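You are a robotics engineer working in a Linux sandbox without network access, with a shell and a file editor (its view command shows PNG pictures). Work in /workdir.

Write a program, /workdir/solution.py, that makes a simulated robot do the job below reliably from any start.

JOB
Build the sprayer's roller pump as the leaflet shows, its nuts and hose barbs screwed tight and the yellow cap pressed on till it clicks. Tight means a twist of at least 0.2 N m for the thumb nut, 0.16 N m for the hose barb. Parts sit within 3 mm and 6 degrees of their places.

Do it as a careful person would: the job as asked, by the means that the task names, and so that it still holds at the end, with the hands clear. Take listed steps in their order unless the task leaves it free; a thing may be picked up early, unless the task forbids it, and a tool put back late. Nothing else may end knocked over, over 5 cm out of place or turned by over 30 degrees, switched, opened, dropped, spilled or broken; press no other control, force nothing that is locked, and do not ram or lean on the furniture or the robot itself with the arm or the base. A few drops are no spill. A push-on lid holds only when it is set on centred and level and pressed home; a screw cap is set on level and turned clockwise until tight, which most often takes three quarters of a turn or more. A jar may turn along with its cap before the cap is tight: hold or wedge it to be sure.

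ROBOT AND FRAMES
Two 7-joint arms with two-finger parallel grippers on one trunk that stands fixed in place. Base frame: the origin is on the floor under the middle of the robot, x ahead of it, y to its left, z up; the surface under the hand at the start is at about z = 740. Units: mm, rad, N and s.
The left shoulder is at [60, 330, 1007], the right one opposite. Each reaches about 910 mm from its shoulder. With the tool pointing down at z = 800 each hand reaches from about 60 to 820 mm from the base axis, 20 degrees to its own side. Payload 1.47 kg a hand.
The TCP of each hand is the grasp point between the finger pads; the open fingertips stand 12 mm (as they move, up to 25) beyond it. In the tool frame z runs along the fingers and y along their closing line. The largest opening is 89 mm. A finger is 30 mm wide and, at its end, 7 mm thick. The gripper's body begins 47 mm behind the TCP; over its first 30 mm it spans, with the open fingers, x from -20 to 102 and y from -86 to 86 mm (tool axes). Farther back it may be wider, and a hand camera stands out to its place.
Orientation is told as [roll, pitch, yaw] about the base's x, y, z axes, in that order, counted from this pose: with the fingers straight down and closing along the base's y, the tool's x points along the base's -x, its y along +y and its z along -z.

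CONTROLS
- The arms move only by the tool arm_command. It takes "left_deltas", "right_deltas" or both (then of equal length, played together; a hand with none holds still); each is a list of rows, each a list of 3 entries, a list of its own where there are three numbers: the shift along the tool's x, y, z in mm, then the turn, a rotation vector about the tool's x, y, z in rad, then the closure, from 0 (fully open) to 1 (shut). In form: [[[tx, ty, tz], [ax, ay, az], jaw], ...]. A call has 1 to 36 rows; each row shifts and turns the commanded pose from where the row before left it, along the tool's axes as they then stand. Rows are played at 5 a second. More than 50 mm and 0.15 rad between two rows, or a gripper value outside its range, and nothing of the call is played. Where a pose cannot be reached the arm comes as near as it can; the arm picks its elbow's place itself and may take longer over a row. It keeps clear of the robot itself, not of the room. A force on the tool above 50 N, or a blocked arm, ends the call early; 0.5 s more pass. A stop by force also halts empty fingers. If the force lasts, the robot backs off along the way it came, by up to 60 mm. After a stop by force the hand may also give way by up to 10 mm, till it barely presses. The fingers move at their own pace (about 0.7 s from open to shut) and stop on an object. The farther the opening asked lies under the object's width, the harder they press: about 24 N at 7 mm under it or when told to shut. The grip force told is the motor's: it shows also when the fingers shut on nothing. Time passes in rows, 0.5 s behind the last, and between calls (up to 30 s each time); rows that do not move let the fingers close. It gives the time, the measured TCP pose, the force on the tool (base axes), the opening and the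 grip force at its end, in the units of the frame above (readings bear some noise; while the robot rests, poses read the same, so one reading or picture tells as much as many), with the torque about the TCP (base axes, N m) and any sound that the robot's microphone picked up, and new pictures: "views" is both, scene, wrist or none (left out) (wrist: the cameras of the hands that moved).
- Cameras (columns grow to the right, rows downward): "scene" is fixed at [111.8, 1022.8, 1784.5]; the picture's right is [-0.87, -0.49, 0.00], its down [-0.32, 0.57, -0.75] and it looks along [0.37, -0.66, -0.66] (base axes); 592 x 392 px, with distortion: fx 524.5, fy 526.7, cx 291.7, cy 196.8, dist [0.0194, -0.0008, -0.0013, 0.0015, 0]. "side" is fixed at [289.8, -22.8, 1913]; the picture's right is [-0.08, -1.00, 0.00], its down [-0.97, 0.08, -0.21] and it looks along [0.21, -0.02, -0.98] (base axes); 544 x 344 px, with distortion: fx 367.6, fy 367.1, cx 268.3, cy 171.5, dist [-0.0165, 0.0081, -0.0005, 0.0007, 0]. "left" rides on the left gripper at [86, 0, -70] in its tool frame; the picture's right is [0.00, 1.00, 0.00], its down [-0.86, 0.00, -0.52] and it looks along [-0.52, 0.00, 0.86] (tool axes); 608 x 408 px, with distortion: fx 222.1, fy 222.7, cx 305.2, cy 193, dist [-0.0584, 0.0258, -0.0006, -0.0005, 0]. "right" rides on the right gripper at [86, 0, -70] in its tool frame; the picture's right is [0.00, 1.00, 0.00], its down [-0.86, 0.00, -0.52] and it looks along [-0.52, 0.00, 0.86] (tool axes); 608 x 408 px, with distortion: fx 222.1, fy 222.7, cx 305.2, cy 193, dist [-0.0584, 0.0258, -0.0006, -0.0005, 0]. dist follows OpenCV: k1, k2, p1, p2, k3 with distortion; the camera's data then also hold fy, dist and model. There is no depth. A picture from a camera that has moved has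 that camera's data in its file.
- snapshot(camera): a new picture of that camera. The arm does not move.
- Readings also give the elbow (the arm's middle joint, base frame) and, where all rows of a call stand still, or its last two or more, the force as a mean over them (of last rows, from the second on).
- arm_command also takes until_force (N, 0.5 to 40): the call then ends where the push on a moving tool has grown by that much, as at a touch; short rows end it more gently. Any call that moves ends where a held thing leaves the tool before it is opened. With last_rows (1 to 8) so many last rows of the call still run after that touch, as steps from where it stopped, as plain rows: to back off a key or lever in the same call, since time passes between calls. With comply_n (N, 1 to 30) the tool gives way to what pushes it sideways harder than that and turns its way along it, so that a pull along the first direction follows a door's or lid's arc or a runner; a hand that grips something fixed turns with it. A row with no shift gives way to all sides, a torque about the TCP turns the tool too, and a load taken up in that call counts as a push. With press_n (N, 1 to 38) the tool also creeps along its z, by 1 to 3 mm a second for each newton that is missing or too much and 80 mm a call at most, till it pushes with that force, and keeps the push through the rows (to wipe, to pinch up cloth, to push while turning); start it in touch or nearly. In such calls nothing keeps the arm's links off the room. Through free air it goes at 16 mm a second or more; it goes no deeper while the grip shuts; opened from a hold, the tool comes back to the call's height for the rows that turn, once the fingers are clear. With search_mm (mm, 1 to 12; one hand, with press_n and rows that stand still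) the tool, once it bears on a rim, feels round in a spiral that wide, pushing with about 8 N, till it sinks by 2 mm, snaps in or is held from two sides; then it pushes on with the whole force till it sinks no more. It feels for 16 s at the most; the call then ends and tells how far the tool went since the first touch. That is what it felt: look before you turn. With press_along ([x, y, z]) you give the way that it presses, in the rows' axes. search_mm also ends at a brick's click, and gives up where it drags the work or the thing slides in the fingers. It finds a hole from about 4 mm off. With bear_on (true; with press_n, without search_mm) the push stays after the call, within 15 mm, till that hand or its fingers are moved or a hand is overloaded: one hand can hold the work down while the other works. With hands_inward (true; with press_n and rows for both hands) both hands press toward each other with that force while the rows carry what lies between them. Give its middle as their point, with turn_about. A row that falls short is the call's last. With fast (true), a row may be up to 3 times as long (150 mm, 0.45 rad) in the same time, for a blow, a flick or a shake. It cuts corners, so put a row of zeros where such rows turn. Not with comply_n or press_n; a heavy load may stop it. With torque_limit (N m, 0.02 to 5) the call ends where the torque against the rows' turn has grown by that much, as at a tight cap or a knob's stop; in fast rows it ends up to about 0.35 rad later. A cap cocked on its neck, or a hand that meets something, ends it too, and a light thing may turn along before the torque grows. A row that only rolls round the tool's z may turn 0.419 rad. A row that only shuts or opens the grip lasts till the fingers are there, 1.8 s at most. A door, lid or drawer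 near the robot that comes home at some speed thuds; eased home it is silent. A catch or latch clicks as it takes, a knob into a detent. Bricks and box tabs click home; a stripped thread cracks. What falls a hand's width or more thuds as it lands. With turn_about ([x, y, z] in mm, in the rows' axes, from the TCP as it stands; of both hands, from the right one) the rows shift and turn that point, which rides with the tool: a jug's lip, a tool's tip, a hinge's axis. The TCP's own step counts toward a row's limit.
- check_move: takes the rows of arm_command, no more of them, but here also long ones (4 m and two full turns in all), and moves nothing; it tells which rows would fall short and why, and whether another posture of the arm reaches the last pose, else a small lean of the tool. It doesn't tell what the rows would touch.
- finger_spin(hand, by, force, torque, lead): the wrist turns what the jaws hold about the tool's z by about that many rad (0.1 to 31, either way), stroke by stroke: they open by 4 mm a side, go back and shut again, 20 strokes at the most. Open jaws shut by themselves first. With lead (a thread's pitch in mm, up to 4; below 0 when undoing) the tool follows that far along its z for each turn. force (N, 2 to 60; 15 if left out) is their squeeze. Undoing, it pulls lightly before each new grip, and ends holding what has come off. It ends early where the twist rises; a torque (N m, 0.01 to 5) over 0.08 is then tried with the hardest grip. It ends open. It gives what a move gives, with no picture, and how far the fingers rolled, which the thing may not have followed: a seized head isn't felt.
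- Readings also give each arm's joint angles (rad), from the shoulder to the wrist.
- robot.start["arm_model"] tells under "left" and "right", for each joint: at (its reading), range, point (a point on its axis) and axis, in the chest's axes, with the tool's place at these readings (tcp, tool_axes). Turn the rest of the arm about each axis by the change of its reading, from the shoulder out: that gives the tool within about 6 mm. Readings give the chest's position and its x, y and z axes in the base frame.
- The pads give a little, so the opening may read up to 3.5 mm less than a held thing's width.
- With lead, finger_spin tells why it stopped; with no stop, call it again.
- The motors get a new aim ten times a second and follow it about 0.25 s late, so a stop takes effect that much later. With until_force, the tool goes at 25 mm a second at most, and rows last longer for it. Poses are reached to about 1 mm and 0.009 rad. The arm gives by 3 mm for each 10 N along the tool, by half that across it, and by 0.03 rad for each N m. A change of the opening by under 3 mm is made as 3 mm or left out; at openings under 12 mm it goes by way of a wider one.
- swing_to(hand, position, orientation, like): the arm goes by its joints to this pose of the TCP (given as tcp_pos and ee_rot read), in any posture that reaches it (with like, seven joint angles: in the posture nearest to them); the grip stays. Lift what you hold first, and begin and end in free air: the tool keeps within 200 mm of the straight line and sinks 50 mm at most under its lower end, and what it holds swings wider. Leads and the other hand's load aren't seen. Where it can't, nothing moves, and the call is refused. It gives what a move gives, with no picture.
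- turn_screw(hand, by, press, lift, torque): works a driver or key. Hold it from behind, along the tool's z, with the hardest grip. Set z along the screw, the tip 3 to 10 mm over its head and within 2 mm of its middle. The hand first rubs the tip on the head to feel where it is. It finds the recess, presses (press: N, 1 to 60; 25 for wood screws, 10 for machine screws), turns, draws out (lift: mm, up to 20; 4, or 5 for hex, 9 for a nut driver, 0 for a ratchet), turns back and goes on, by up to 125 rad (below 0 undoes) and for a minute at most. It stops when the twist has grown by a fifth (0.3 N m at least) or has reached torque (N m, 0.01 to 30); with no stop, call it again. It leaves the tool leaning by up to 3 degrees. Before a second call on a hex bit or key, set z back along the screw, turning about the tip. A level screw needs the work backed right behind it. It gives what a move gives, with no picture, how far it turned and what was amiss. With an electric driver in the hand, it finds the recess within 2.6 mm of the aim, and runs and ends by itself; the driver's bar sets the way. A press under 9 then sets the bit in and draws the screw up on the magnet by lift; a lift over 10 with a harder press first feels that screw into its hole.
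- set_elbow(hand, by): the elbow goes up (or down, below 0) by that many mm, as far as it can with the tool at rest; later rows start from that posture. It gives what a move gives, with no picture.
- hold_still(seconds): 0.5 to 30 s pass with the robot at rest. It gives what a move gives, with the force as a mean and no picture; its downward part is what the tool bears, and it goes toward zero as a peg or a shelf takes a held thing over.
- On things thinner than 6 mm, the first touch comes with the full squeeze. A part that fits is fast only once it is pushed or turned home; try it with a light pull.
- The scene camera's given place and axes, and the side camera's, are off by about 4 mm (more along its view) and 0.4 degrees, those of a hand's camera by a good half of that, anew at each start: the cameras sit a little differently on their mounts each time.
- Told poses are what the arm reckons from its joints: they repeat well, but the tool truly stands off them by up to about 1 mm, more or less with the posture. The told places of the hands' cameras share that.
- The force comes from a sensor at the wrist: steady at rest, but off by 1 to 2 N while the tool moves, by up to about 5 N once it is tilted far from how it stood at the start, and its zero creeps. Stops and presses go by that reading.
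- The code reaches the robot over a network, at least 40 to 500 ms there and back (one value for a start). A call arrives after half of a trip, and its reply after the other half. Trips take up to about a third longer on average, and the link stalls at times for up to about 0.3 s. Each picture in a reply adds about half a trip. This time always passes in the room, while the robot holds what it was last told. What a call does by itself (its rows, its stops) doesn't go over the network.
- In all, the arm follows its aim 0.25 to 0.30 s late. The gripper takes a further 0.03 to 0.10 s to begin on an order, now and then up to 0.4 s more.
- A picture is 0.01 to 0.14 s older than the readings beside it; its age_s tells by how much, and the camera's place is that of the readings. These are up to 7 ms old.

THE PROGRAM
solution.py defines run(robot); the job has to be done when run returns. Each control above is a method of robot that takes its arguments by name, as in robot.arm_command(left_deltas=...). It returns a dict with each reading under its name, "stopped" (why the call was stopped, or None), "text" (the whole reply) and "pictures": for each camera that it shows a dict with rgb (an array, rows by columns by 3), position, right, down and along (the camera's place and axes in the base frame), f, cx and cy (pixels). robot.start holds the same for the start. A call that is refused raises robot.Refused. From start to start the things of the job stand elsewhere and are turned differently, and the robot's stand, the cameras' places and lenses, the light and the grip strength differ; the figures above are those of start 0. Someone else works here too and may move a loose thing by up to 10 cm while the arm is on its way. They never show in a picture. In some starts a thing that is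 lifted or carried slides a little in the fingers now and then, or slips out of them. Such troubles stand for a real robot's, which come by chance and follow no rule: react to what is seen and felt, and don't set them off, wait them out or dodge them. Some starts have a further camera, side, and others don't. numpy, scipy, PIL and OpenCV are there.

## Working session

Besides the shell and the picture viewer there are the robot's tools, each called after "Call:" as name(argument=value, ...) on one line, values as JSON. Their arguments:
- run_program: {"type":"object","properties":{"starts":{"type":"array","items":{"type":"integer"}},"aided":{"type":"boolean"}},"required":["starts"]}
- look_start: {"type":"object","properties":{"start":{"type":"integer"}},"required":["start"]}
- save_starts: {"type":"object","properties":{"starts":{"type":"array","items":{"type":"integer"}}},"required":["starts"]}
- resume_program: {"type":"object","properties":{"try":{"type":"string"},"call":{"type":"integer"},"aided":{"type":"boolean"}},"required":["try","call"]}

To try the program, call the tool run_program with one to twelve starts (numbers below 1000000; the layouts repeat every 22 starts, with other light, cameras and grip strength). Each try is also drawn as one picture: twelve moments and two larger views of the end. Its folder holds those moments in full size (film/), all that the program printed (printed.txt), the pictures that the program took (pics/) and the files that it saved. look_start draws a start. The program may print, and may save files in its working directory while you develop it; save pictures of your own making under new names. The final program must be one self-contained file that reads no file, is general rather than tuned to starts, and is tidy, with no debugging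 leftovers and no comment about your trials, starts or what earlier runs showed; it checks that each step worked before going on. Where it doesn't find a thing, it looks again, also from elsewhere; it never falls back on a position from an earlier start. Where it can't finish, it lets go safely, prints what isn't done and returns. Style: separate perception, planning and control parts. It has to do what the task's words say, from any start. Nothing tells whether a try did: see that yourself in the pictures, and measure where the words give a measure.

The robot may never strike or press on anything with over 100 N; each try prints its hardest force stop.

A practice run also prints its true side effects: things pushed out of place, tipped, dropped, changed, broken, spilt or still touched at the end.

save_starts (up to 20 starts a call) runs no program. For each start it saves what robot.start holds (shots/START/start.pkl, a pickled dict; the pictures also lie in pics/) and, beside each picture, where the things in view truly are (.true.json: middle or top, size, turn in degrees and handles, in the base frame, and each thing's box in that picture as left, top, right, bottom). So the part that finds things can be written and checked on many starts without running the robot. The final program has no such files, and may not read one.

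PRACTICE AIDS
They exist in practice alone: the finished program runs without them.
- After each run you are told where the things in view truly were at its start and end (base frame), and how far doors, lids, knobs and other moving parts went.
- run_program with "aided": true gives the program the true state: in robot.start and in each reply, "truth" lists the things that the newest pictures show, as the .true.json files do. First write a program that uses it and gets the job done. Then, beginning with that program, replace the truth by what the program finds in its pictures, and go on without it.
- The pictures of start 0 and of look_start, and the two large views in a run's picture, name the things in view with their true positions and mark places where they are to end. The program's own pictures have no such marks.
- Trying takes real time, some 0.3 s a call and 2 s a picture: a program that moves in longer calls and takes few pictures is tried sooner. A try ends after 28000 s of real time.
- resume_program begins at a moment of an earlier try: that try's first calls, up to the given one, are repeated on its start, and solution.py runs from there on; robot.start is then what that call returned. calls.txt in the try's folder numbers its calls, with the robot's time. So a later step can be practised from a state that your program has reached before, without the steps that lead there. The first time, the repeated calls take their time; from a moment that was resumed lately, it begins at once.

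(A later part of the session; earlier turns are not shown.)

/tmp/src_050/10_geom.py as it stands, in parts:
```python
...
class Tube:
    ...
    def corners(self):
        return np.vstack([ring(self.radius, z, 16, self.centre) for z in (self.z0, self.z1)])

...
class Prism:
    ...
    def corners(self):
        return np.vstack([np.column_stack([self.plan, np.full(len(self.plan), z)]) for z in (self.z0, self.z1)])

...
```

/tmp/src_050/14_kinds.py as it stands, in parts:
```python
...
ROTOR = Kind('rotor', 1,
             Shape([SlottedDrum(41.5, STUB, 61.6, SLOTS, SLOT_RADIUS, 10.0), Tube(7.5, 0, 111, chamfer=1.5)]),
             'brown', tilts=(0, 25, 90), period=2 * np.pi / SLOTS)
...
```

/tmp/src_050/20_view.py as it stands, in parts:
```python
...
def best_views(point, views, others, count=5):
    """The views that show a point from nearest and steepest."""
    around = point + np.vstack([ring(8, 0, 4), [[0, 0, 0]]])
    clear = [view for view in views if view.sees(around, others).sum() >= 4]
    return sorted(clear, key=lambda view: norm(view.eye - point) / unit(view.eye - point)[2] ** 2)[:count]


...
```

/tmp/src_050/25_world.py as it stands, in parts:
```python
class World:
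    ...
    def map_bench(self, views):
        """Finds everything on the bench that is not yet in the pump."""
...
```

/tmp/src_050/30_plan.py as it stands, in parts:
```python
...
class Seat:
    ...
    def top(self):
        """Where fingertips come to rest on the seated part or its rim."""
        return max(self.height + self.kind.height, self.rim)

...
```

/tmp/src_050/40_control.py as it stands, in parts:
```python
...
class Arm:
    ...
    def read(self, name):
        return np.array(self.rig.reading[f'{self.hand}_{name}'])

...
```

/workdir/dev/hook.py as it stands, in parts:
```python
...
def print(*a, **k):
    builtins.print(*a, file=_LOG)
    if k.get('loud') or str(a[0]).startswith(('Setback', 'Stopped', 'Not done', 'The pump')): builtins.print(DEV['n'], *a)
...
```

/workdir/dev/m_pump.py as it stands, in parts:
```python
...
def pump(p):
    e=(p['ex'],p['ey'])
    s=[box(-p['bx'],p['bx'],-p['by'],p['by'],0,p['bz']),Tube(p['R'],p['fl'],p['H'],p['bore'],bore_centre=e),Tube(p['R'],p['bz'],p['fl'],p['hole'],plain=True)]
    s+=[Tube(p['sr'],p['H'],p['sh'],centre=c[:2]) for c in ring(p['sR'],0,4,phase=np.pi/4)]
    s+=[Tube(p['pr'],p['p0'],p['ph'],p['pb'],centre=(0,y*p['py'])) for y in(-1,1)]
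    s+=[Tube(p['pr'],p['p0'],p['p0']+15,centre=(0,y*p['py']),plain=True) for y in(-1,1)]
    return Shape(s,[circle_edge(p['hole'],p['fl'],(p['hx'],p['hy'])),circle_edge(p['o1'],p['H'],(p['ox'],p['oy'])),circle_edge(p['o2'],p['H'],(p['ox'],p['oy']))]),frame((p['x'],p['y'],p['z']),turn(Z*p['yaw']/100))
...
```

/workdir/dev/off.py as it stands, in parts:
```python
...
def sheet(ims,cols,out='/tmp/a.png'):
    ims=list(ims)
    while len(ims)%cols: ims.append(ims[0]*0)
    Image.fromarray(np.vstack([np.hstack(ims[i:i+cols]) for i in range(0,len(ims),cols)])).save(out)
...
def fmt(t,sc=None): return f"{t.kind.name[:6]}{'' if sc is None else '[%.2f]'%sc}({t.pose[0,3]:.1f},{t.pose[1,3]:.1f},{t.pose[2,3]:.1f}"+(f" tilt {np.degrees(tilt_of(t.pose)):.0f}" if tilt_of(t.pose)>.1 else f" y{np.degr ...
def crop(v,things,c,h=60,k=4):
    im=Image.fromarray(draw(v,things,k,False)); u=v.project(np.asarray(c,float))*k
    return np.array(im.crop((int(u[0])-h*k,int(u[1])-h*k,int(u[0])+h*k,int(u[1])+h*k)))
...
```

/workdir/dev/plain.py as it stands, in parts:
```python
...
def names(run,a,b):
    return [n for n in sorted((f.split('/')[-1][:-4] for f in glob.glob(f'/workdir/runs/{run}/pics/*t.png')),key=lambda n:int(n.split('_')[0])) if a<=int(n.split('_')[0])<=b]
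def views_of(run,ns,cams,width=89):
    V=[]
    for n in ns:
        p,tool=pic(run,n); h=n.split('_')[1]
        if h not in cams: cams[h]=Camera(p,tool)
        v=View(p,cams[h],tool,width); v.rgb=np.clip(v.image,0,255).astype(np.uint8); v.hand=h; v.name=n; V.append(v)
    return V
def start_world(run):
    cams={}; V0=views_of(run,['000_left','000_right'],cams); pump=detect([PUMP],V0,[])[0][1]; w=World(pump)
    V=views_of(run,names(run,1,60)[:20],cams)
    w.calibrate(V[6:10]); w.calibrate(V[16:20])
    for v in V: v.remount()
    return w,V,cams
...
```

Call:
run_program(starts=[352,353,354,355,356,357,358,359,360,361,362,363])

```text
start 352: the program ran to its end; ended at 739 s after 344 calls; force stops 0; side effects: none; picture: runs/050_start352/film.png
truly, at the start (base frame, mm): slotted rotor middle [764.0, 334.0, 795.0], turned -160.0 degrees; pump roller middle [766.0, -271.0, 762.0], turned 100.0 degrees; pump roller middle [391.0, 24.0, 762.0], turned 70.0 degrees; pump roller middle [747.0, -327.0, 762.0], turned 88.0 degrees; pump roller middle [728.0, -378.0, 762.0], turned 104.0 degrees; pump roller middle [503.0, -284.0, 749.0], turned -82.0 degrees; pump roller middle [750.0, 21.0, 762.0], turned -135.0 degrees; pump roller middle [461.0, -340.0, 762.0], turned 64.0 degrees; pump roller middle [407.0, -143.0, 762.0], turned -173.0 degrees; end plate middle [582.0, 442.0, 752.0], turned -137.0 degrees; shaft seal middle [677.0, 303.0, 744.0], turned -121.0 degrees; pump bearing middle [664.0, 230.0, 745.0], turned -25.0 degrees; thumb nut middle [671.0, -230.0, 751.0], turned -23.0 degrees; thumb nut middle [608.0, -427.0, 751.0], turned 79.0 degrees; thumb nut middle [469.0, -132.0, 751.0], turned 97.0 degrees; thumb nut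 middle [837.0, -335.0, 751.0], turned -83.0 degrees
truly, at the end (base frame, mm): slotted rotor middle [853.0, 394.0, 793.0], turned -162.0 degrees; pump roller middle [766.0, -271.0, 762.0], turned 100.0 degrees; pump roller middle [391.0, 24.0, 762.0], turned 70.0 degrees; pump roller middle [747.0, -327.0, 762.0], turned 88.0 degrees; pump roller middle [728.0, -378.0, 762.0], turned 104.0 degrees; pump roller middle [503.0, -284.0, 749.0], turned -82.0 degrees; pump roller middle [750.0, 21.0, 762.0], turned -135.0 degrees; pump roller middle [461.0, -340.0, 762.0], turned 64.0 degrees; pump roller middle [407.0, -143.0, 762.0], turned -173.0 degrees; end plate middle [582.0, 442.0, 752.0], turned -137.0 degrees; shaft seal middle [677.0, 303.0, 744.0], turned -121.0 degrees; pump bearing middle [664.0, 230.0, 745.0], turned -25.0 degrees; thumb nut middle [671.0, -230.0, 751.0], turned -23.0 degrees; thumb nut middle [608.0, -427.0, 751.0], turned 79.0 degrees; thumb nut middle [469.0, -132.0, 751.0], turned 97.0 degrees; thumb nut middle [837.0, -335.0, 751.0], turned -83.0 degrees
Setback: the rotor is not where it was.
Setback: there is no way to fetch the rotor.
Setback: there is no way to fetch the rotor.
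Setback: there is no way to fetch the rotor.
Setback: there is no way to fetch the rotor.
Setback: there is no way to fetch the rotor.
Setback: there is no way to fetch the rotor.
Setback: there is no way to fetch the rotor.
Not done: rotor 1, roller 1, roller 2, roller 3, roller 4, roller 5, roller 6, roller 7, roller 8, end plate 1, thumb nut 1, thumb nut 2, thumb nut 3, thumb nut 4, seal 1, bearing 1, hose barb 1, hose barb 2, cap 1

start 353: the program ran to its end; ended at 1410 s after 850 calls; force stops 0; side effects: none; picture: runs/050_start353/film.png
truly, at the start (base frame, mm): slotted rotor middle [726.0, 123.0, 795.0], turned -98.0 degrees; pump roller middle [388.0, 45.0, 762.0], turned 23.0 degrees; pump roller middle [465.0, -301.0, 762.0], turned -54.0 degrees; pump roller middle [442.0, -37.0, 762.0], turned -46.0 degrees; pump roller middle [738.0, -176.0, 762.0], turned 15.0 degrees; pump roller middle [467.0, 5.0, 762.0], turned 58.0 degrees; pump roller middle [675.0, -223.0, 762.0], turned 102.0 degrees; pump roller middle [352.0, -16.0, 762.0], turned -25.0 degrees; pump roller middle [417.0, -151.0, 762.0], turned 38.0 degrees; end plate middle [613.0, 466.0, 752.0], turned 66.0 degrees; shaft seal middle [474.0, 114.0, 744.0], turned 65.0 degrees; pump bearing middle [721.0, 324.0, 745.0], turned 177.0 degrees; thumb nut middle [748.0, 265.0, 751.0], turned 43.0 degrees; thumb nut middle [422.0, -239.0, 751.0], turned 135.0 degrees; thumb nut middle [754.0, -7.0, 751.0], turned -147.0 degrees; thumb nut middle [684.0, -149.0, 751.0], turned -8.0 degrees
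truly, at the end (base frame, mm): slotted rotor middle [600.0, 100.0, 808.0], turned -90.0 degrees; pump roller middle [624.0, 123.0, 792.0], turned 99.0 degrees; pump roller middle [600.0, 66.0, 792.0], turned 2.0 degrees; pump roller middle [567.0, 100.0, 792.0], turned -32.0 degrees; pump roller middle [634.0, 99.0, 792.0], turned 33.0 degrees; pump roller middle [578.0, 123.0, 792.0], turned 141.0 degrees; pump roller middle [623.0, 76.0, 792.0], turned 51.0 degrees; pump roller middle [600.0, 133.0, 792.0], turned -42.0 degrees; pump roller middle [578.0, 77.0, 792.0], turned 129.0 degrees; end plate middle [601.0, 100.0, 827.0], turned 0.0 degrees; shaft seal middle [600.0, 100.0, 827.0], turned -58.0 degrees; pump bearing middle [601.0, 100.0, 836.0], turned 151.0 degrees; thumb nut middle [559.0, 59.0, 834.0], turned -142.0 degrees; thumb nut middle [641.0, 141.0, 834.0], turned 178.0 degrees; thumb nut middle [641.0, 59.0, 834.0], turned -139.0 degrees; thumb nut middle [559.0, 141.0, 834.0], turned 20.0 degrees
Setback: the fingers missed the thumb nut.
The pump is built.

start 354: the program ran to its end; ended at 2248 s after 1165 calls; force stops 0; side effects: none; picture: runs/050_start354/film.png
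truly, at the start (base frame, mm): slotted rotor middle [700.0, 205.0, 795.0], turned -78.0 degrees; pump roller middle [483.0, 38.0, 762.0], turned 95.0 degrees; pump roller middle [426.0, -331.0, 762.0], turned -58.0 degrees; pump roller middle [771.0, -225.0, 762.0], turned -70.0 degrees; pump roller middle [764.0, -175.0, 762.0], turned 13.0 degrees; pump roller middle [817.0, -198.0, 762.0], turned -168.0 degrees; pump roller middle [719.0, -41.0, 762.0], turned 45.0 degrees; pump roller middle [501.0, -30.0, 762.0], turned 50.0 degrees; pump roller middle [672.0, -76.0, 762.0], turned 63.0 degrees; end plate middle [379.0, 414.0, 752.0], turned -157.0 degrees; shaft seal middle [685.0, 323.0, 744.0], turned -137.0 degrees; pump bearing middle [591.0, 449.0, 745.0], turned -114.0 degrees; thumb nut middle [421.0, 116.0, 751.0], turned -128.0 degrees; thumb nut middle [369.0, -94.0, 751.0], turned -160.0 degrees; thumb nut middle [600.0, -331.0, 751.0], turned -8.0 degrees; thumb nut middle [724.0, 83.0, 751.0], turned 140.0 degrees
truly, at the end (base frame, mm): slotted rotor middle [600.0, 99.0, 808.0], turned -91.0 degrees; pump roller middle [633.0, 99.0, 792.0], turned 94.0 degrees; pump roller middle [578.0, 123.0, 792.0], turned -84.0 degrees; pump roller middle [600.0, 67.0, 792.0], turned -22.0 degrees; pump roller middle [577.0, 77.0, 792.0], turned 34.0 degrees; pump roller middle [623.0, 76.0, 792.0], turned -79.0 degrees; pump roller middle [601.0, 133.0, 792.0], turned 87.0 degrees; pump roller middle [624.0, 122.0, 792.0], turned 128.0 degrees; pump roller middle [567.0, 101.0, 792.0], turned 78.0 degrees; end plate middle [601.0, 99.0, 827.0], turned 90.0 degrees; shaft seal middle [600.0, 99.0, 827.0], turned 180.0 degrees; pump bearing middle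 [600.0, 99.0, 836.0], turned 150.0 degrees; thumb nut middle [641.0, 141.0, 834.0], turned -114.0 degrees; thumb nut middle [559.0, 141.0, 834.0], turned -135.0 degrees; thumb nut middle [559.0, 59.0, 834.0], turned 33.0 degrees; thumb nut middle [641.0, 59.0, 834.0], turned 154.0 degrees
Setback: the right arm did not get there: stopped in row 5 (right hand): the held thing left the tool; the commanded pose is now the measured one.
Setback: the fingers missed the end plate.
Setback: the left arm did not get there: stopped in row 5 (left hand): the held thing left the tool; the commanded pose is now the measured one.
Setback: the left arm did not get there: stopped in row 5 (left hand): the held thing left the tool; the commanded pose is now the measured one.
The pump is built.

start 355: the program ran to its end; ended at 1698 s after 933 calls; force stops 0; side effects: none; picture: runs/050_start355/film.png
truly, at the start (base frame, mm): slotted rotor middle [429.0, 292.0, 792.0], turned -167.0 degrees; pump roller middle [657.0, -178.0, 762.0], turned 48.0 degrees; pump roller middle [709.0, -231.0, 762.0], turned -75.0 degrees; pump roller middle [414.0, -67.0, 762.0], turned -100.0 degrees; pump roller middle [632.0, -301.0, 762.0], turned 96.0 degrees; pump roller middle [474.0, -191.0, 762.0], turned 129.0 degrees; pump roller middle [433.0, -300.0, 762.0], turned -5.0 degrees; pump roller middle [883.0, -169.0, 762.0], turned 3.0 degrees; pump roller middle [734.0, 4.0, 762.0], turned 45.0 degrees; end plate middle [654.0, 487.0, 752.0], turned -153.0 degrees; shaft seal middle [675.0, 242.0, 744.0], turned 23.0 degrees; pump bearing middle [532.0, 275.0, 745.0], turned -84.0 degrees; thumb nut middle [652.0, -252.0, 751.0], turned -61.0 degrees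; thumb nut middle [383.0, -194.0, 751.0], turned -34.0 degrees; thumb nut middle [744.0, -292.0, 751.0], turned 25.0 degrees; thumb nut middle [737.0, -171.0, 751.0], turned -177.0 degrees
truly, at the end (base frame, mm): slotted rotor middle [599.0, 50.0, 808.0], turned 135.0 degrees; pump roller middle [576.0, 26.0, 792.0], turned 63.0 degrees; pump roller middle [600.0, 16.0, 792.0], turned -31.0 degrees; pump roller middle [623.0, 73.0, 792.0], turned -34.0 degrees; pump roller middle [566.0, 49.0, 792.0], turned 140.0 degrees; pump roller middle [600.0, 83.0, 792.0], turned 105.0 degrees; pump roller middle [623.0, 26.0, 792.0], turned 63.0 degrees; pump roller middle [634.0, 49.0, 792.0], turned 57.0 degrees; end plate middle [600.0, 50.0, 827.0], turned -180.0 degrees; shaft seal middle [600.0, 50.0, 827.0], turned -8.0 degrees; pump bearing middle [599.0, 50.0, 836.0], turned -112.0 degrees; thumb nut middle [559.0, 9.0, 834.0], turned -37.0 degrees; thumb nut middle [559.0, 91.0, 834.0], turned -26.0 degrees; thumb nut middle [641.0, 9.0, 834.0], turned 49.0 degrees; thumb nut middle [641.0, 91.0, 834.0], turned -111.0 degrees; hose barb middle [600.0, 150.0, 811.0], turned 85.0 degrees
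Setback: the right arm did not get there: stopped (right hand): the held thing left the tool; the commanded pose is now the measured one.
Setback: the left arm did not get there: stopped in row 5 (left hand): the held thing left the tool; the commanded pose is now the measured one.
The pump is built.

start 356: the program ran to its end; ended at 1411 s after 830 calls; force stops 0; side effects: none; picture: runs/050_start356/film.png
truly, at the start (base frame, mm): slotted rotor middle [454.0, 77.0, 795.0], turned -22.0 degrees; pump roller middle [697.0, -206.0, 762.0], turned 97.0 degrees; pump roller middle [454.0, -204.0, 762.0], turned -78.0 degrees; pump roller middle [729.0, -280.0, 762.0], turned 67.0 degrees; pump roller middle [450.0, -65.0, 762.0], turned -66.0 degrees; pump roller middle [521.0, -120.0, 762.0], turned 17.0 degrees; pump roller middle [756.0, -173.0, 762.0], turned 147.0 degrees; pump roller middle [477.0, -359.0, 762.0], turned -16.0 degrees; pump roller middle [522.0, -256.0, 762.0], turned 127.0 degrees; end plate middle [521.0, 393.0, 752.0], turned -55.0 degrees; shaft seal middle [862.0, 350.0, 744.0], turned -99.0 degrees; pump bearing middle [771.0, 296.0, 745.0], turned 76.0 degrees; thumb nut middle [593.0, -454.0, 751.0], turned 91.0 degrees; thumb nut middle [762.0, -429.0, 751.0], turned -63.0 degrees; thumb nut middle [406.0, -286.0, 751.0], turned -156.0 degrees; thumb nut middle [773.0, 39.0, 751.0], turned 31.0 degrees
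truly, at the end (base frame, mm): slotted rotor middle [650.0, 0.0, 808.0], turned 1.0 degrees; pump roller middle [651.0, -33.0, 792.0], turned 139.0 degrees; pump roller middle [628.0, 23.0, 792.0], turned -46.0 degrees; pump roller middle [674.0, -23.0, 792.0], turned 47.0 degrees; pump roller middle [673.0, 23.0, 792.0], turned 7.0 degrees; pump roller middle [651.0, 33.0, 792.0], turned -6.0 degrees; pump roller middle [683.0, 1.0, 792.0], turned 112.0 degrees; pump roller middle [618.0, -1.0, 792.0], turned 21.0 degrees; pump roller middle [627.0, -23.0, 792.0], turned 147.0 degrees; end plate middle [651.0, 0.0, 827.0], turned -90.0 degrees; shaft seal middle [651.0, 0.0, 827.0], turned 157.0 degrees; pump bearing middle [651.0, 0.0, 836.0], turned 45.0 degrees; thumb nut middle [691.0, -41.0, 834.0], turned 130.0 degrees; thumb nut middle [609.0, 41.0, 834.0], turned -24.0 degrees; thumb nut middle [609.0, -41.0, 834.0], turned -130.0 degrees; thumb nut middle [691.0, 41.0, 834.0], turned 26.0 degrees
The pump is built.

start 357: the program ran to its end; ended at 1568 s after 827 calls; force stops 0; side effects: none; picture: runs/050_start357/film.png
truly, at the start (base frame, mm): slotted rotor middle [653.0, 356.0, 792.0], turned 26.0 degrees; pump roller middle [728.0, -15.0, 762.0], turned 168.0 degrees; pump roller middle [644.0, -215.0, 762.0], turned -131.0 degrees; pump roller middle [444.0, 87.0, 762.0], turned 51.0 degrees; pump roller middle [424.0, -153.0, 762.0], turned -25.0 degrees; pump roller middle [482.0, -248.0, 762.0], turned 4.0 degrees; pump roller middle [663.0, -61.0, 762.0], turned -106.0 degrees; pump roller middle [711.0, 158.0, 762.0], turned 21.0 degrees; pump roller middle [647.0, -131.0, 762.0], turned 47.0 degrees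; end plate middle [615.0, 555.0, 752.0], turned 59.0 degrees; shaft seal middle [367.0, 237.0, 744.0], turned 64.0 degrees; pump bearing middle [733.0, 300.0, 745.0], turned -23.0 degrees; thumb nut middle [314.0, -26.0, 751.0], turned -34.0 degrees; thumb nut middle [413.0, -7.0, 751.0], turned -82.0 degrees; thumb nut middle [823.0, -225.0, 751.0], turned -18.0 degrees; thumb nut middle [767.0, -303.0, 751.0], turned 163.0 degrees
truly, at the end (base frame, mm): slotted rotor middle [600.0, 100.0, 808.0], turned -2.0 degrees; pump roller middle [599.0, 66.0, 792.0], turned -157.0 degrees; pump roller middle [577.0, 124.0, 792.0], turned -159.0 degrees; pump roller middle [623.0, 76.0, 792.0], turned 74.0 degrees; pump roller middle [633.0, 99.0, 792.0], turned 3.0 degrees; pump roller middle [601.0, 135.0, 792.0], turned 6.0 degrees; pump roller middle [576.0, 77.0, 792.0], turned -99.0 degrees; pump roller middle [624.0, 123.0, 792.0], turned 7.0 degrees; pump roller middle [567.0, 101.0, 792.0], turned 69.0 degrees; end plate middle [600.0, 100.0, 827.0], turned 0.0 degrees; shaft seal middle [600.0, 100.0, 827.0], turned 51.0 degrees; pump bearing middle [600.0, 100.0, 836.0], turned -60.0 degrees; thumb nut middle [641.0, 141.0, 834.0], turned 9.0 degrees; thumb nut middle [559.0, 141.0, 834.0], turned -59.0 degrees; thumb nut middle [641.0, 59.0, 834.0], turned -9.0 degrees; thumb nut middle [559.0, 59.0, 834.0], turned -172.0 degrees
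The pump is built.

start 358: the program ran to its end; ended at 2086 s after 995 calls; force stops 0; side effects: none; picture: runs/050_start358/film.png
truly, at the start (base frame, mm): slotted rotor middle [374.0, 275.0, 795.0], turned 172.0 degrees; pump roller middle [679.0, -72.0, 762.0], turned 151.0 degrees; pump roller middle [481.0, -46.0, 762.0], turned -151.0 degrees; pump roller middle [643.0, -237.0, 762.0], turned -68.0 degrees; pump roller middle [777.0, -270.0, 762.0], turned 32.0 degrees; pump roller middle [474.0, 249.0, 762.0], turned -99.0 degrees; pump roller middle [753.0, 186.0, 762.0], turned -41.0 degrees; pump roller middle [788.0, -149.0, 762.0], turned -12.0 degrees; pump roller middle [729.0, 113.0, 762.0], turned 42.0 degrees; end plate middle [582.0, 611.0, 752.0], turned 66.0 degrees; shaft seal middle [816.0, 524.0, 744.0], turned 32.0 degrees; pump bearing middle [911.0, 455.0, 745.0], turned 77.0 degrees; thumb nut middle [749.0, -98.0, 751.0], turned 93.0 degrees; thumb nut middle [595.0, -215.0, 751.0], turned -128.0 degrees; thumb nut middle [690.0, -10.0, 751.0], turned 96.0 degrees; thumb nut middle [656.0, -146.0, 751.0], turned 133.0 degrees
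truly, at the end (base frame, mm): slotted rotor middle [600.0, 200.0, 808.0], turned 87.0 degrees; pump roller middle [577.0, 178.0, 792.0], turned -107.0 degrees; pump roller middle [602.0, 234.0, 792.0], turned -81.0 degrees; pump roller middle [633.0, 198.0, 792.0], turned 8.0 degrees; pump roller middle [623.0, 175.0, 792.0], turned 71.0 degrees; pump roller middle [626.0, 222.0, 792.0], turned -95.0 degrees; pump roller middle [568.0, 201.0, 792.0], turned -11.0 degrees; pump roller middle [599.0, 167.0, 792.0], turned -12.0 degrees; pump roller middle [578.0, 225.0, 792.0], turned 73.0 degrees; end plate middle [601.0, 199.0, 827.0], turned 0.0 degrees; shaft seal middle [601.0, 200.0, 827.0], turned -60.0 degrees; pump bearing middle [601.0, 200.0, 836.0], turned -42.0 degrees; thumb nut middle [641.0, 159.0, 834.0], turned 132.0 degrees; thumb nut middle [559.0, 159.0, 834.0], turned -103.0 degrees; thumb nut middle [641.0, 241.0, 834.0], turned 108.0 degrees; thumb nut middle [559.0, 241.0, 834.0], turned 171.0 degrees
Setback: the rotor is not where it was.
The pump is built.

start 359: the program ran to its end; ended at 1488 s after 876 calls; force stops 0; side effects: none; picture: runs/050_start359/film.png
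truly, at the start (base frame, mm): slotted rotor middle [700.0, -99.0, 795.0], turned -80.0 degrees; pump roller middle [696.0, -416.0, 762.0], turned -122.0 degrees; pump roller middle [401.0, 4.0, 762.0], turned 105.0 degrees; pump roller middle [676.0, -312.0, 762.0], turned 6.0 degrees; pump roller middle [708.0, -203.0, 762.0], turned 124.0 degrees; pump roller middle [556.0, -400.0, 762.0], turned -68.0 degrees; pump roller middle [645.0, -182.0, 762.0], turned 160.0 degrees; pump roller middle [800.0, -302.0, 762.0], turned -13.0 degrees; pump roller middle [358.0, -232.0, 762.0], turned 28.0 degrees; end plate middle [728.0, 309.0, 752.0], turned -15.0 degrees; shaft seal middle [466.0, 363.0, 744.0], turned 129.0 degrees; pump bearing middle [446.0, 261.0, 745.0], turned -66.0 degrees; thumb nut middle [489.0, -46.0, 751.0], turned 170.0 degrees; thumb nut middle [688.0, -261.0, 751.0], turned 55.0 degrees; thumb nut middle [737.0, -285.0, 751.0], turned -5.0 degrees; thumb nut middle [782.0, -346.0, 751.0], turned -90.0 degrees
truly, at the end (base frame, mm): slotted rotor middle [600.0, 0.0, 808.0], turned -90.0 degrees; pump roller middle [624.0, 24.0, 792.0], turned -72.0 degrees; pump roller middle [567.0, -1.0, 792.0], turned 121.0 degrees; pump roller middle [633.0, 0.0, 792.0], turned 42.0 degrees; pump roller middle [600.0, 35.0, 792.0], turned 166.0 degrees; pump roller middle [600.0, -33.0, 792.0], turned 3.0 degrees; pump roller middle [624.0, -24.0, 792.0], turned 121.0 degrees; pump roller middle [576.0, 24.0, 792.0], turned -27.0 degrees; pump roller middle [576.0, -25.0, 792.0], turned 124.0 degrees; end plate middle [601.0, -1.0, 827.0], turned -90.0 degrees; shaft seal middle [600.0, 0.0, 827.0], turned 102.0 degrees; pump bearing middle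 [601.0, -1.0, 836.0], turned -79.0 degrees; thumb nut middle [641.0, 41.0, 834.0], turned -48.0 degrees; thumb nut middle [559.0, 41.0, 834.0], turned 96.0 degrees; thumb nut middle [559.0, -41.0, 834.0], turned 18.0 degrees; thumb nut middle [641.0, -41.0, 834.0], turned -67.0 degrees
Setback: the rotor is not where it was.
The pump is built.

start 360: the program ran to its end; ended at 1715 s after 916 calls; force stops 0; side effects: none; picture: runs/050_start360/film.png
truly, at the start (base frame, mm): slotted rotor middle [384.0, 197.0, 795.0], turned -128.0 degrees; pump roller middle [485.0, 49.0, 762.0], turned -53.0 degrees; pump roller middle [848.0, -21.0, 762.0], turned 105.0 degrees; pump roller middle [764.0, -97.0, 762.0], turned 133.0 degrees; pump roller middle [655.0, -66.0, 762.0], turned 179.0 degrees; pump roller middle [691.0, 303.0, 762.0], turned 80.0 degrees; pump roller middle [418.0, -20.0, 762.0], turned 72.0 degrees; pump roller middle [378.0, -14.0, 762.0], turned 35.0 degrees; pump roller middle [407.0, -145.0, 762.0], turned -165.0 degrees; end plate middle [540.0, 624.0, 752.0], turned -156.0 degrees; shaft seal middle [481.0, 273.0, 744.0], turned 167.0 degrees; pump bearing middle [808.0, 578.0, 745.0], turned 89.0 degrees; thumb nut middle [722.0, 177.0, 751.0], turned 178.0 degrees; thumb nut middle [558.0, -235.0, 751.0], turned -94.0 degrees; thumb nut middle [784.0, -28.0, 751.0], turned 0.0 degrees; thumb nut middle [489.0, 115.0, 751.0], turned 149.0 degrees
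truly, at the end (base frame, mm): slotted rotor middle [601.0, 200.0, 808.0], turned -134.0 degrees; pump roller middle [601.0, 166.0, 792.0], turned -51.0 degrees; pump roller middle [624.0, 177.0, 792.0], turned 54.0 degrees; pump roller middle [578.0, 175.0, 792.0], turned -141.0 degrees; pump roller middle [566.0, 199.0, 792.0], turned -176.0 degrees; pump roller middle [624.0, 224.0, 792.0], turned 146.0 degrees; pump roller middle [634.0, 200.0, 792.0], turned 53.0 degrees; pump roller middle [600.0, 232.0, 792.0], turned -38.0 degrees; end plate middle [601.0, 200.0, 827.0], turned 180.0 degrees; shaft seal middle [601.0, 200.0, 827.0], turned 137.0 degrees; pump bearing middle [601.0, 200.0, 836.0], turned 40.0 degrees; thumb nut middle [559.0, 241.0, 834.0], turned -157.0 degrees; thumb nut middle [559.0, 159.0, 834.0], turned -68.0 degrees; thumb nut middle [641.0, 159.0, 834.0], turned 85.0 degrees; thumb nut middle [641.0, 241.0, 834.0], turned 145.0 degrees; hose barb middle [600.0, 300.0, 811.0], turned 133.0 degrees
Setback: the left arm did not get there: stopped in row 4 (left hand): the held thing left the tool; the commanded pose is now the measured one.
The pump is built.

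start 361: the program ran to its end; ended at 1404 s after 821 calls; force stops 0; side effects: none; picture: runs/050_start361/film.png
truly, at the start (base frame, mm): slotted rotor middle [674.0, 255.0, 795.0], turned 180.0 degrees; pump roller middle [478.0, -190.0, 762.0], turned -93.0 degrees; pump roller middle [481.0, 228.0, 762.0], turned 28.0 degrees; pump roller middle [759.0, 135.0, 762.0], turned -112.0 degrees; pump roller middle [668.0, -237.0, 762.0], turned 6.0 degrees; pump roller middle [541.0, -284.0, 762.0], turned 137.0 degrees; pump roller middle [766.0, -253.0, 762.0], turned -154.0 degrees; pump roller middle [612.0, -376.0, 762.0], turned -101.0 degrees; pump roller middle [751.0, 55.0, 762.0], turned 87.0 degrees; end plate middle [588.0, 565.0, 752.0], turned -36.0 degrees; shaft seal middle [431.0, 368.0, 744.0], turned 40.0 degrees; pump bearing middle [781.0, 387.0, 745.0], turned -39.0 degrees; thumb nut middle [672.0, -83.0, 751.0], turned 7.0 degrees; thumb nut middle [472.0, 21.0, 751.0], turned -168.0 degrees; thumb nut middle [383.0, 22.0, 751.0], turned -94.0 degrees; thumb nut middle [692.0, -35.0, 751.0], turned -162.0 degrees
truly, at the end (base frame, mm): slotted rotor middle [600.0, 100.0, 808.0], turned -180.0 degrees; pump roller middle [623.0, 123.0, 792.0], turned -9.0 degrees; pump roller middle [634.0, 100.0, 792.0], turned 10.0 degrees; pump roller middle [600.0, 134.0, 792.0], turned -127.0 degrees; pump roller middle [577.0, 75.0, 792.0], turned 33.0 degrees; pump roller middle [577.0, 123.0, 792.0], turned 108.0 degrees; pump roller middle [601.0, 66.0, 792.0], turned -95.0 degrees; pump roller middle [568.0, 100.0, 792.0], turned -77.0 degrees; pump roller middle [625.0, 76.0, 792.0], turned 89.0 degrees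; end plate middle [601.0, 100.0, 827.0], turned -90.0 degrees; shaft seal middle [601.0, 100.0, 827.0], turned 12.0 degrees; pump bearing middle [601.0, 100.0, 836.0], turned -71.0 degrees; thumb nut middle [559.0, 141.0, 834.0], turned 0.0 degrees; thumb nut middle [641.0, 59.0, 834.0], turned -99.0 degrees; thumb nut middle [559.0, 59.0, 834.0], turned -82.0 degrees; thumb nut middle [641.0, 141.0, 834.0], turned -79.0 degrees
The pump is built.

start 362: the program ran to its end; ended at 2076 s after 1135 calls; force stops 0; side effects: none; picture: runs/050_start362/film.png
truly, at the start (base frame, mm): slotted rotor middle [450.0, 224.0, 792.0], turned 135.0 degrees; pump roller middle [484.0, -70.0, 762.0], turned 21.0 degrees; pump roller middle [481.0, -265.0, 762.0], turned 146.0 degrees; pump roller middle [466.0, 93.0, 762.0], turned 22.0 degrees; pump roller middle [757.0, -130.0, 762.0], turned -173.0 degrees; pump roller middle [794.0, -252.0, 762.0], turned 72.0 degrees; pump roller middle [641.0, -328.0, 762.0], turned 149.0 degrees; pump roller middle [761.0, -77.0, 762.0], turned 83.0 degrees; pump roller middle [443.0, -161.0, 762.0], turned -103.0 degrees; end plate middle [497.0, 403.0, 752.0], turned -73.0 degrees; shaft seal middle [891.0, 258.0, 744.0], turned 123.0 degrees; pump bearing middle [727.0, 191.0, 745.0], turned 43.0 degrees; thumb nut middle [750.0, -441.0, 751.0], turned -116.0 degrees; thumb nut middle [717.0, -275.0, 751.0], turned 83.0 degrees; thumb nut middle [739.0, -386.0, 751.0], turned 21.0 degrees; thumb nut middle [713.0, -181.0, 751.0], turned 164.0 degrees
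truly, at the end (base frame, mm): slotted rotor middle [600.0, 0.0, 808.0], turned 138.0 degrees; pump roller middle [578.0, -26.0, 792.0], turned 63.0 degrees; pump roller middle [625.0, -23.0, 792.0], turned 118.0 degrees; pump roller middle [622.0, 24.0, 792.0], turned -139.0 degrees; pump roller middle [575.0, 23.0, 792.0], turned -176.0 degrees; pump roller middle [633.0, 1.0, 792.0], turned 174.0 degrees; pump roller middle [599.0, 35.0, 792.0], turned 106.0 degrees; pump roller middle [602.0, -36.0, 792.0], turned -112.0 degrees; end plate middle [601.0, -1.0, 827.0], turned 180.0 degrees; shaft seal middle [600.0, -1.0, 827.0], turned 34.0 degrees; pump bearing middle [600.0, -1.0, 836.0], turned -33.0 degrees; thumb nut middle [641.0, -41.0, 834.0], turned -80.0 degrees; thumb nut middle [641.0, 41.0, 834.0], turned 107.0 degrees; thumb nut middle [559.0, -41.0, 834.0], turned 102.0 degrees; thumb nut middle [559.0, 41.0, 834.0], turned 158.0 degrees; hose barb middle [600.0, 100.0, 811.0], turned -34.0 degrees
Setback: the right arm did not get there: stopped in row 4 (right hand): the held thing left the tool; the commanded pose is now the measured one.
Setback: the right arm did not get there: stopped in row 4 (right hand): the held thing left the tool; the commanded pose is now the measured one.
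Setback: the left arm did not get there: stopped (left hand): the held thing left the tool; the commanded pose is now the measured one.
Setback: the left arm did not get there: stopped in row 5 (left hand): the held thing left the tool; the commanded pose is now the measured one.
The pump is built.

start 363: the program ran to its end; ended at 1644 s after 879 calls; force stops 0; side effects: none; picture: runs/050_start363/film.png
truly, at the start (base frame, mm): slotted rotor middle [408.0, 56.0, 795.0], turned 170.0 degrees; pump roller middle [381.0, -137.0, 762.0], turned 93.0 degrees; pump roller middle [651.0, -213.0, 762.0], turned 156.0 degrees; pump roller middle [756.0, 26.0, 762.0], turned -62.0 degrees; pump roller middle [624.0, -68.0, 762.0], turned 100.0 degrees; pump roller middle [628.0, -286.0, 762.0], turned -92.0 degrees; pump roller middle [746.0, -16.0, 762.0], turned -46.0 degrees; pump roller middle [736.0, -86.0, 762.0], turned -170.0 degrees; pump roller middle [665.0, -122.0, 762.0], turned 178.0 degrees; end plate middle [599.0, 473.0, 752.0], turned -96.0 degrees; shaft seal middle [675.0, 302.0, 744.0], turned -88.0 degrees; pump bearing middle [843.0, 400.0, 745.0], turned -132.0 degrees; thumb nut middle [734.0, 219.0, 751.0], turned 160.0 degrees; thumb nut middle [392.0, -200.0, 751.0], turned 133.0 degrees; thumb nut middle [449.0, -220.0, 751.0], turned 133.0 degrees; thumb nut middle [779.0, -237.0, 751.0], turned -2.0 degrees
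truly, at the end (base frame, mm): slotted rotor middle [600.0, 100.0, 808.0], turned -179.0 degrees; pump roller middle [624.0, 123.0, 792.0], turned -178.0 degrees; pump roller middle [568.0, 100.0, 792.0], turned 171.0 degrees; pump roller middle [623.0, 77.0, 792.0], turned -82.0 degrees; pump roller middle [600.0, 133.0, 792.0], turned 64.0 degrees; pump roller middle [576.0, 123.0, 792.0], turned -123.0 degrees; pump roller middle [633.0, 100.0, 792.0], turned -17.0 degrees; pump roller middle [600.0, 65.0, 792.0], turned -128.0 degrees; pump roller middle [576.0, 76.0, 792.0], turned -164.0 degrees; end plate middle [601.0, 99.0, 827.0], turned -90.0 degrees; shaft seal middle [600.0, 100.0, 827.0], turned -101.0 degrees; pump bearing middle [600.0, 100.0, 836.0], turned -176.0 degrees; thumb nut middle [559.0, 59.0, 834.0], turned -173.0 degrees; thumb nut middle [641.0, 141.0, 834.0], turned 159.0 degrees; thumb nut middle [559.0, 141.0, 834.0], turned 158.0 degrees; thumb nut middle [641.0, 59.0, 834.0], turned 24.0 degrees
The pump is built.
```

```bash
cd /workdir; cat /tmp/ends.py; python /tmp/ends.py 050
```

```text
import sys,glob,cv2,numpy as np,json
tiles=[]
for d in sorted(glob.glob(f'/workdir/runs/{sys.argv[1]}_start*')):
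    last=sorted(glob.glob(d+'/film/*.png'))[-1]; im=cv2.imread(last)
    hsv=cv2.cvtColor(im,cv2.COLOR_BGR2HSV)
    pics=sorted(glob.glob(d+'/pics/*t.png'),key=lambda f:int(f.split('/')[-1].split('_')[0]))
    h=cv2.imread(pics[-1])[60:340,130:480]
    s=im.shape[1]/592
    c=cv2.resize(im[int(120*s):int(290*s),int(210*s):int(380*s)],(280,280),interpolation=cv2.INTER_CUBIC)
    t=np.hstack([c,h]); cv2.putText(t,d.split('start')[-1],(5,22),0,0.8,(0,255,255),2); tiles.append(t)
for k in range(0,len(tiles),6):
    T=tiles[k:k+6]
    if len(T)%2: T.append(np.zeros_like(T[0]))
    cv2.imwrite(f'/tmp/ends{k//6}.png',np.vstack([np.hstack(T[i:i+2]) for i in range(0,len(T),2)]))
print(im.shape)
(400, 640, 3)
```

View /workdir/runs/050_start352/film.png

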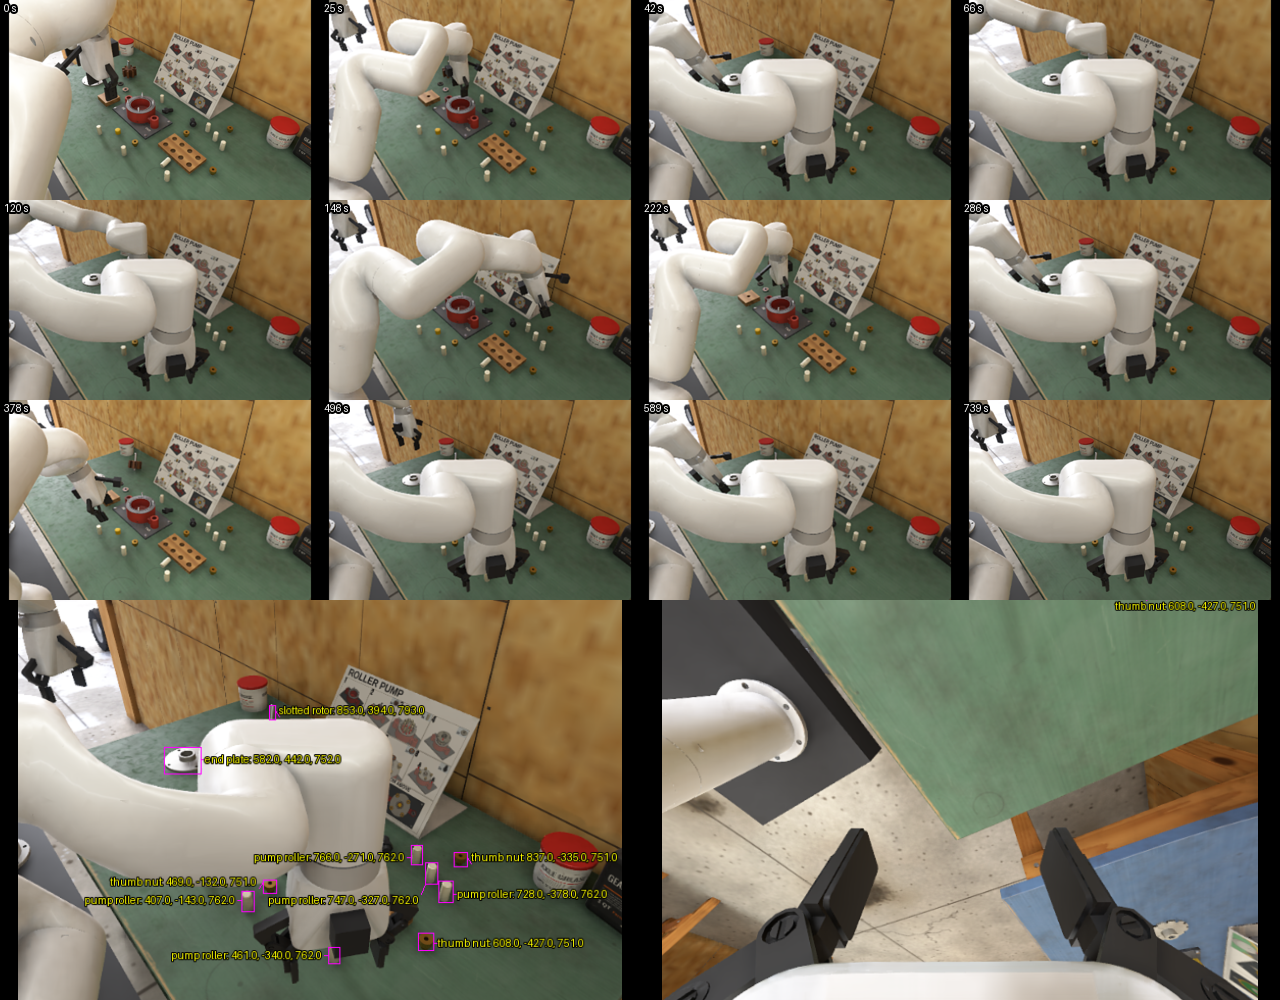

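View /tmp/ends0.png

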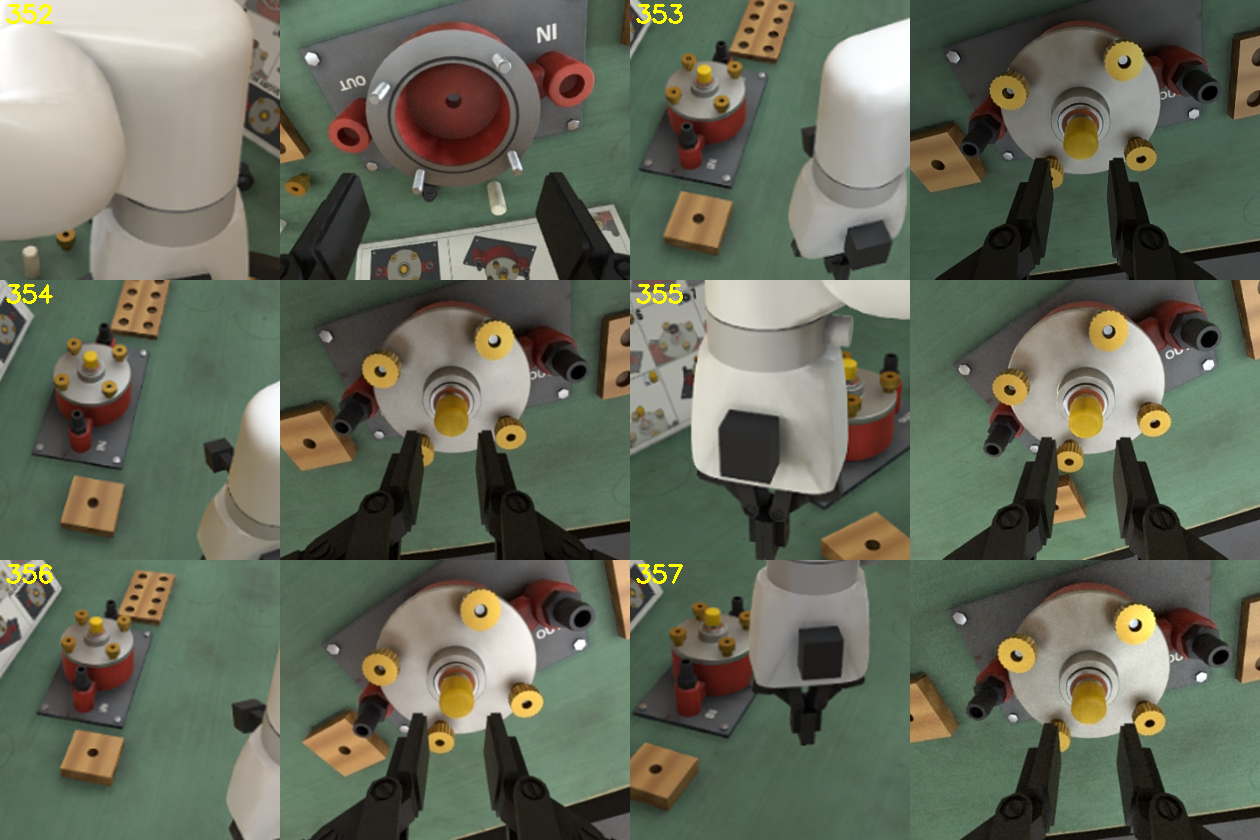

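View /tmp/ends1.png

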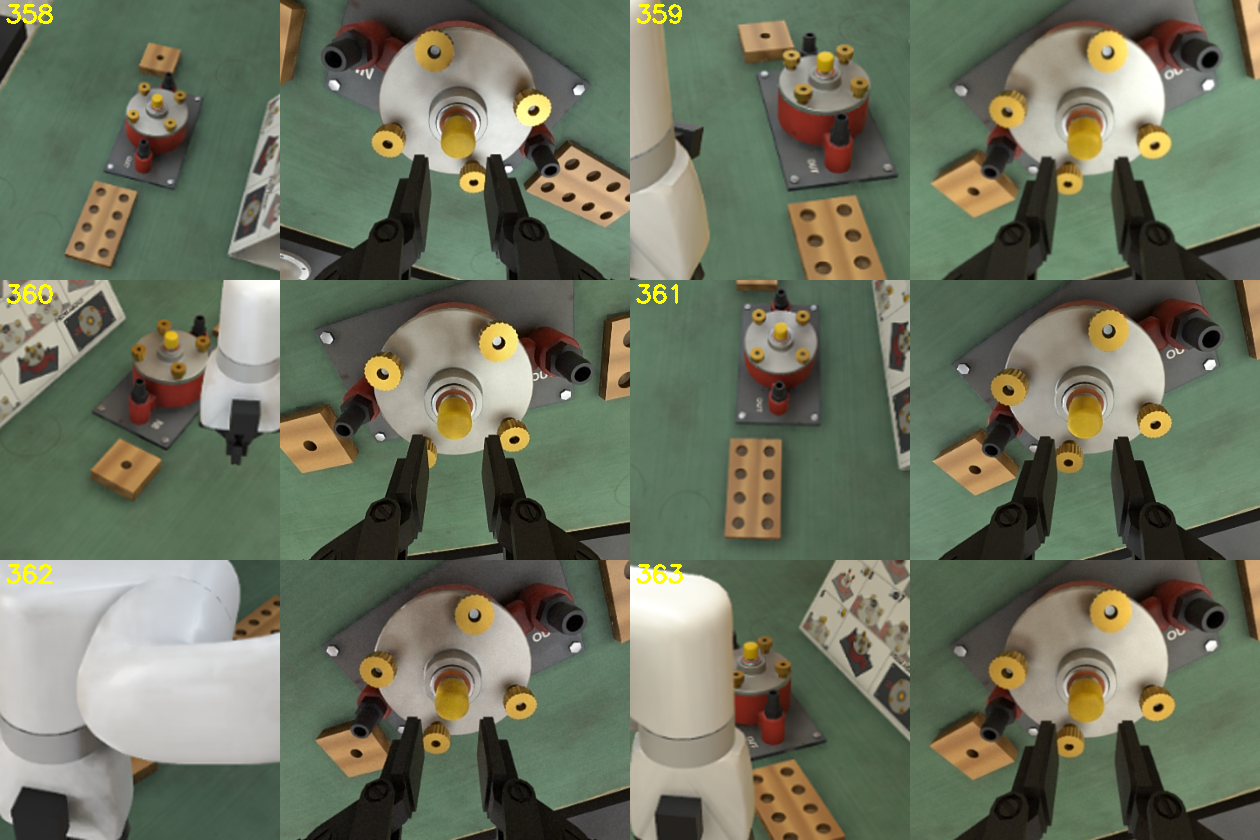

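```bash
cd /workdir; ls runs/050_start352/pics | grep png | tr '\n' ' ' | cut -c1-1200; sed -n 40,52p runs/050_start352/calls.txt | cut -c1-200
```

```text
000_left.png 000_right.png 000_scene.png 000_side.png 004_right.png 006_right.png 009_right.png 011_right.png 013_right.png 016_right.png 018_right.png 021_right.png 023_right.png 026_right.png 032_left.png 034_left.png 037_left.png 039_left.png 041_left.png 044_left.png 046_left.png 049_left.png 051_left.png 054_left.png 058_left.png 063_left.png 065_left.png 067_left.png 070_left.png 072_left.png 074_left.png 077_left.png 079_left.png 081_left.png 084_left.png 089_right.png 091_right.png 093_right.png 096_right.png 098_right.png 100_right.png 102_right.png 105_right.png 107_right.png 109_right.png 112_right.png 114_right.png 116_right.png 118_right.png 120_right.png 123_right.png 125_right.png 127_right.png 129_right.png 132_right.png 136_left.png 138_left.png 141_left.png 143_left.png 145_left.png 147_left.png 149_left.png 152_left.png 154_left.png 156_left.png 159_left.png 161_left.png 163_left.png 165_left.png 167_left.png 169_left.png 172_left.png 174_left.png 176_left.png 178_left.png 183_right.png 185_right.png 187_right.png 189_right.png 191_right.png 193_right.png 195_right.png 198_right.png 200_right.png 202_right.png 205_right.png 207_right.png 209_right.png 211_right.p
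40 63.4 s swing_to
41 63.5 s snapshot
42 66.2 s swing_to
43 66.3 s snapshot
44 98.3 s swing_to
45 99.7 s arm_command
46 99.8 s snapshot
47 101.9 s swing_to
48 103.8 s swing_to
49 105.0 s arm_command
50 105.1 s snapshot
51 107.1 s swing_to
52 107.2 s snapshot
```

```bash
cd /workdir; cat > /tmp/r352.py <<'E'
exec(open('/workdir/dev/plain.py').read())
run='050_start352'
w,V,cams=start_world(run)
V2=views_of(run,names(run,63,109),cams); print(len(V2))
w.map_bench(V2)
print([fmt(t) for t in w.things])
for f in w.fixtures:
    if f.kind.name=='clutter': print(f.corners[:,:2].min(0),f.corners[:,:2].max(0))
ro=[t for t in w.loose if t.kind is ROTOR][0]; print(ro.middle,ro.axis)
pickle.dump(dict(pump=w.pump.pose,top=w.bench.top.plan,seated=[],fixtures=[(t.kind.name,t.pose,t.kind.shape.solids[0].plan if t.kind.name=='clutter' else None) for t in w.fixtures],loose=[(t.kind.name,t.pose,None) for t in w.loose]),open('/tmp/w352.pkl','wb'))
sheet([crop(v,w.things,ro.middle,70,3) for v in best_views(ro.middle,V2,[],3)],3)
E
python /tmp/r352.py
```

```text
20
['pump b(600.8,0.7,740.0 y0.1)', 'leafle(833.0,-15.0,740.0 tilt 90)', 'rack(585.4,-285.1,739.7 y-0.1)', 'block(550.5,215.8,739.7 y-0.2)', 'clutte(0.0,0.0,740.0)', 'clutte(0.0,0.0,740.0)', 'rotor(824.3,375.1,742.4 tilt 24)', 'end pl(581.6,443.3,739.7 y43.3)', 'roller(727.8,-376.3,739.9)', 'roller(460.2,-338.9,740.1)', 'roller(407.9,-142.8,739.9)', 'roller(764.6,-269.4,739.8)', 'roller(746.2,-325.4,740.0)', 'roller(749.2,21.5,740.0)', 'roller(391.1,23.7,739.7)', 'roller(523.8,-280.4,749.4 tilt 90)', 'thumb (607.2,-425.9,739.7)', 'cap(454.4,-23.2,739.2)', 'thumb (469.7,-131.8,740.0)', 'thumb (670.6,-229.6,739.9)', 'thumb (836.4,-334.0,740.1)', 'bearin(664.4,230.7,739.9)', 'seal(677.7,303.8,740.1)', 'hose b(691.3,-50.0,756.7 tilt 98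)', 'hose b(728.7,-215.6,756.0 tilt 96)']
[ 900. -570.] [ 985. -465.]
[900. 505.] [980. 605.]
[842.91 388.03 793.03] [0.33 0.23 0.91]
```

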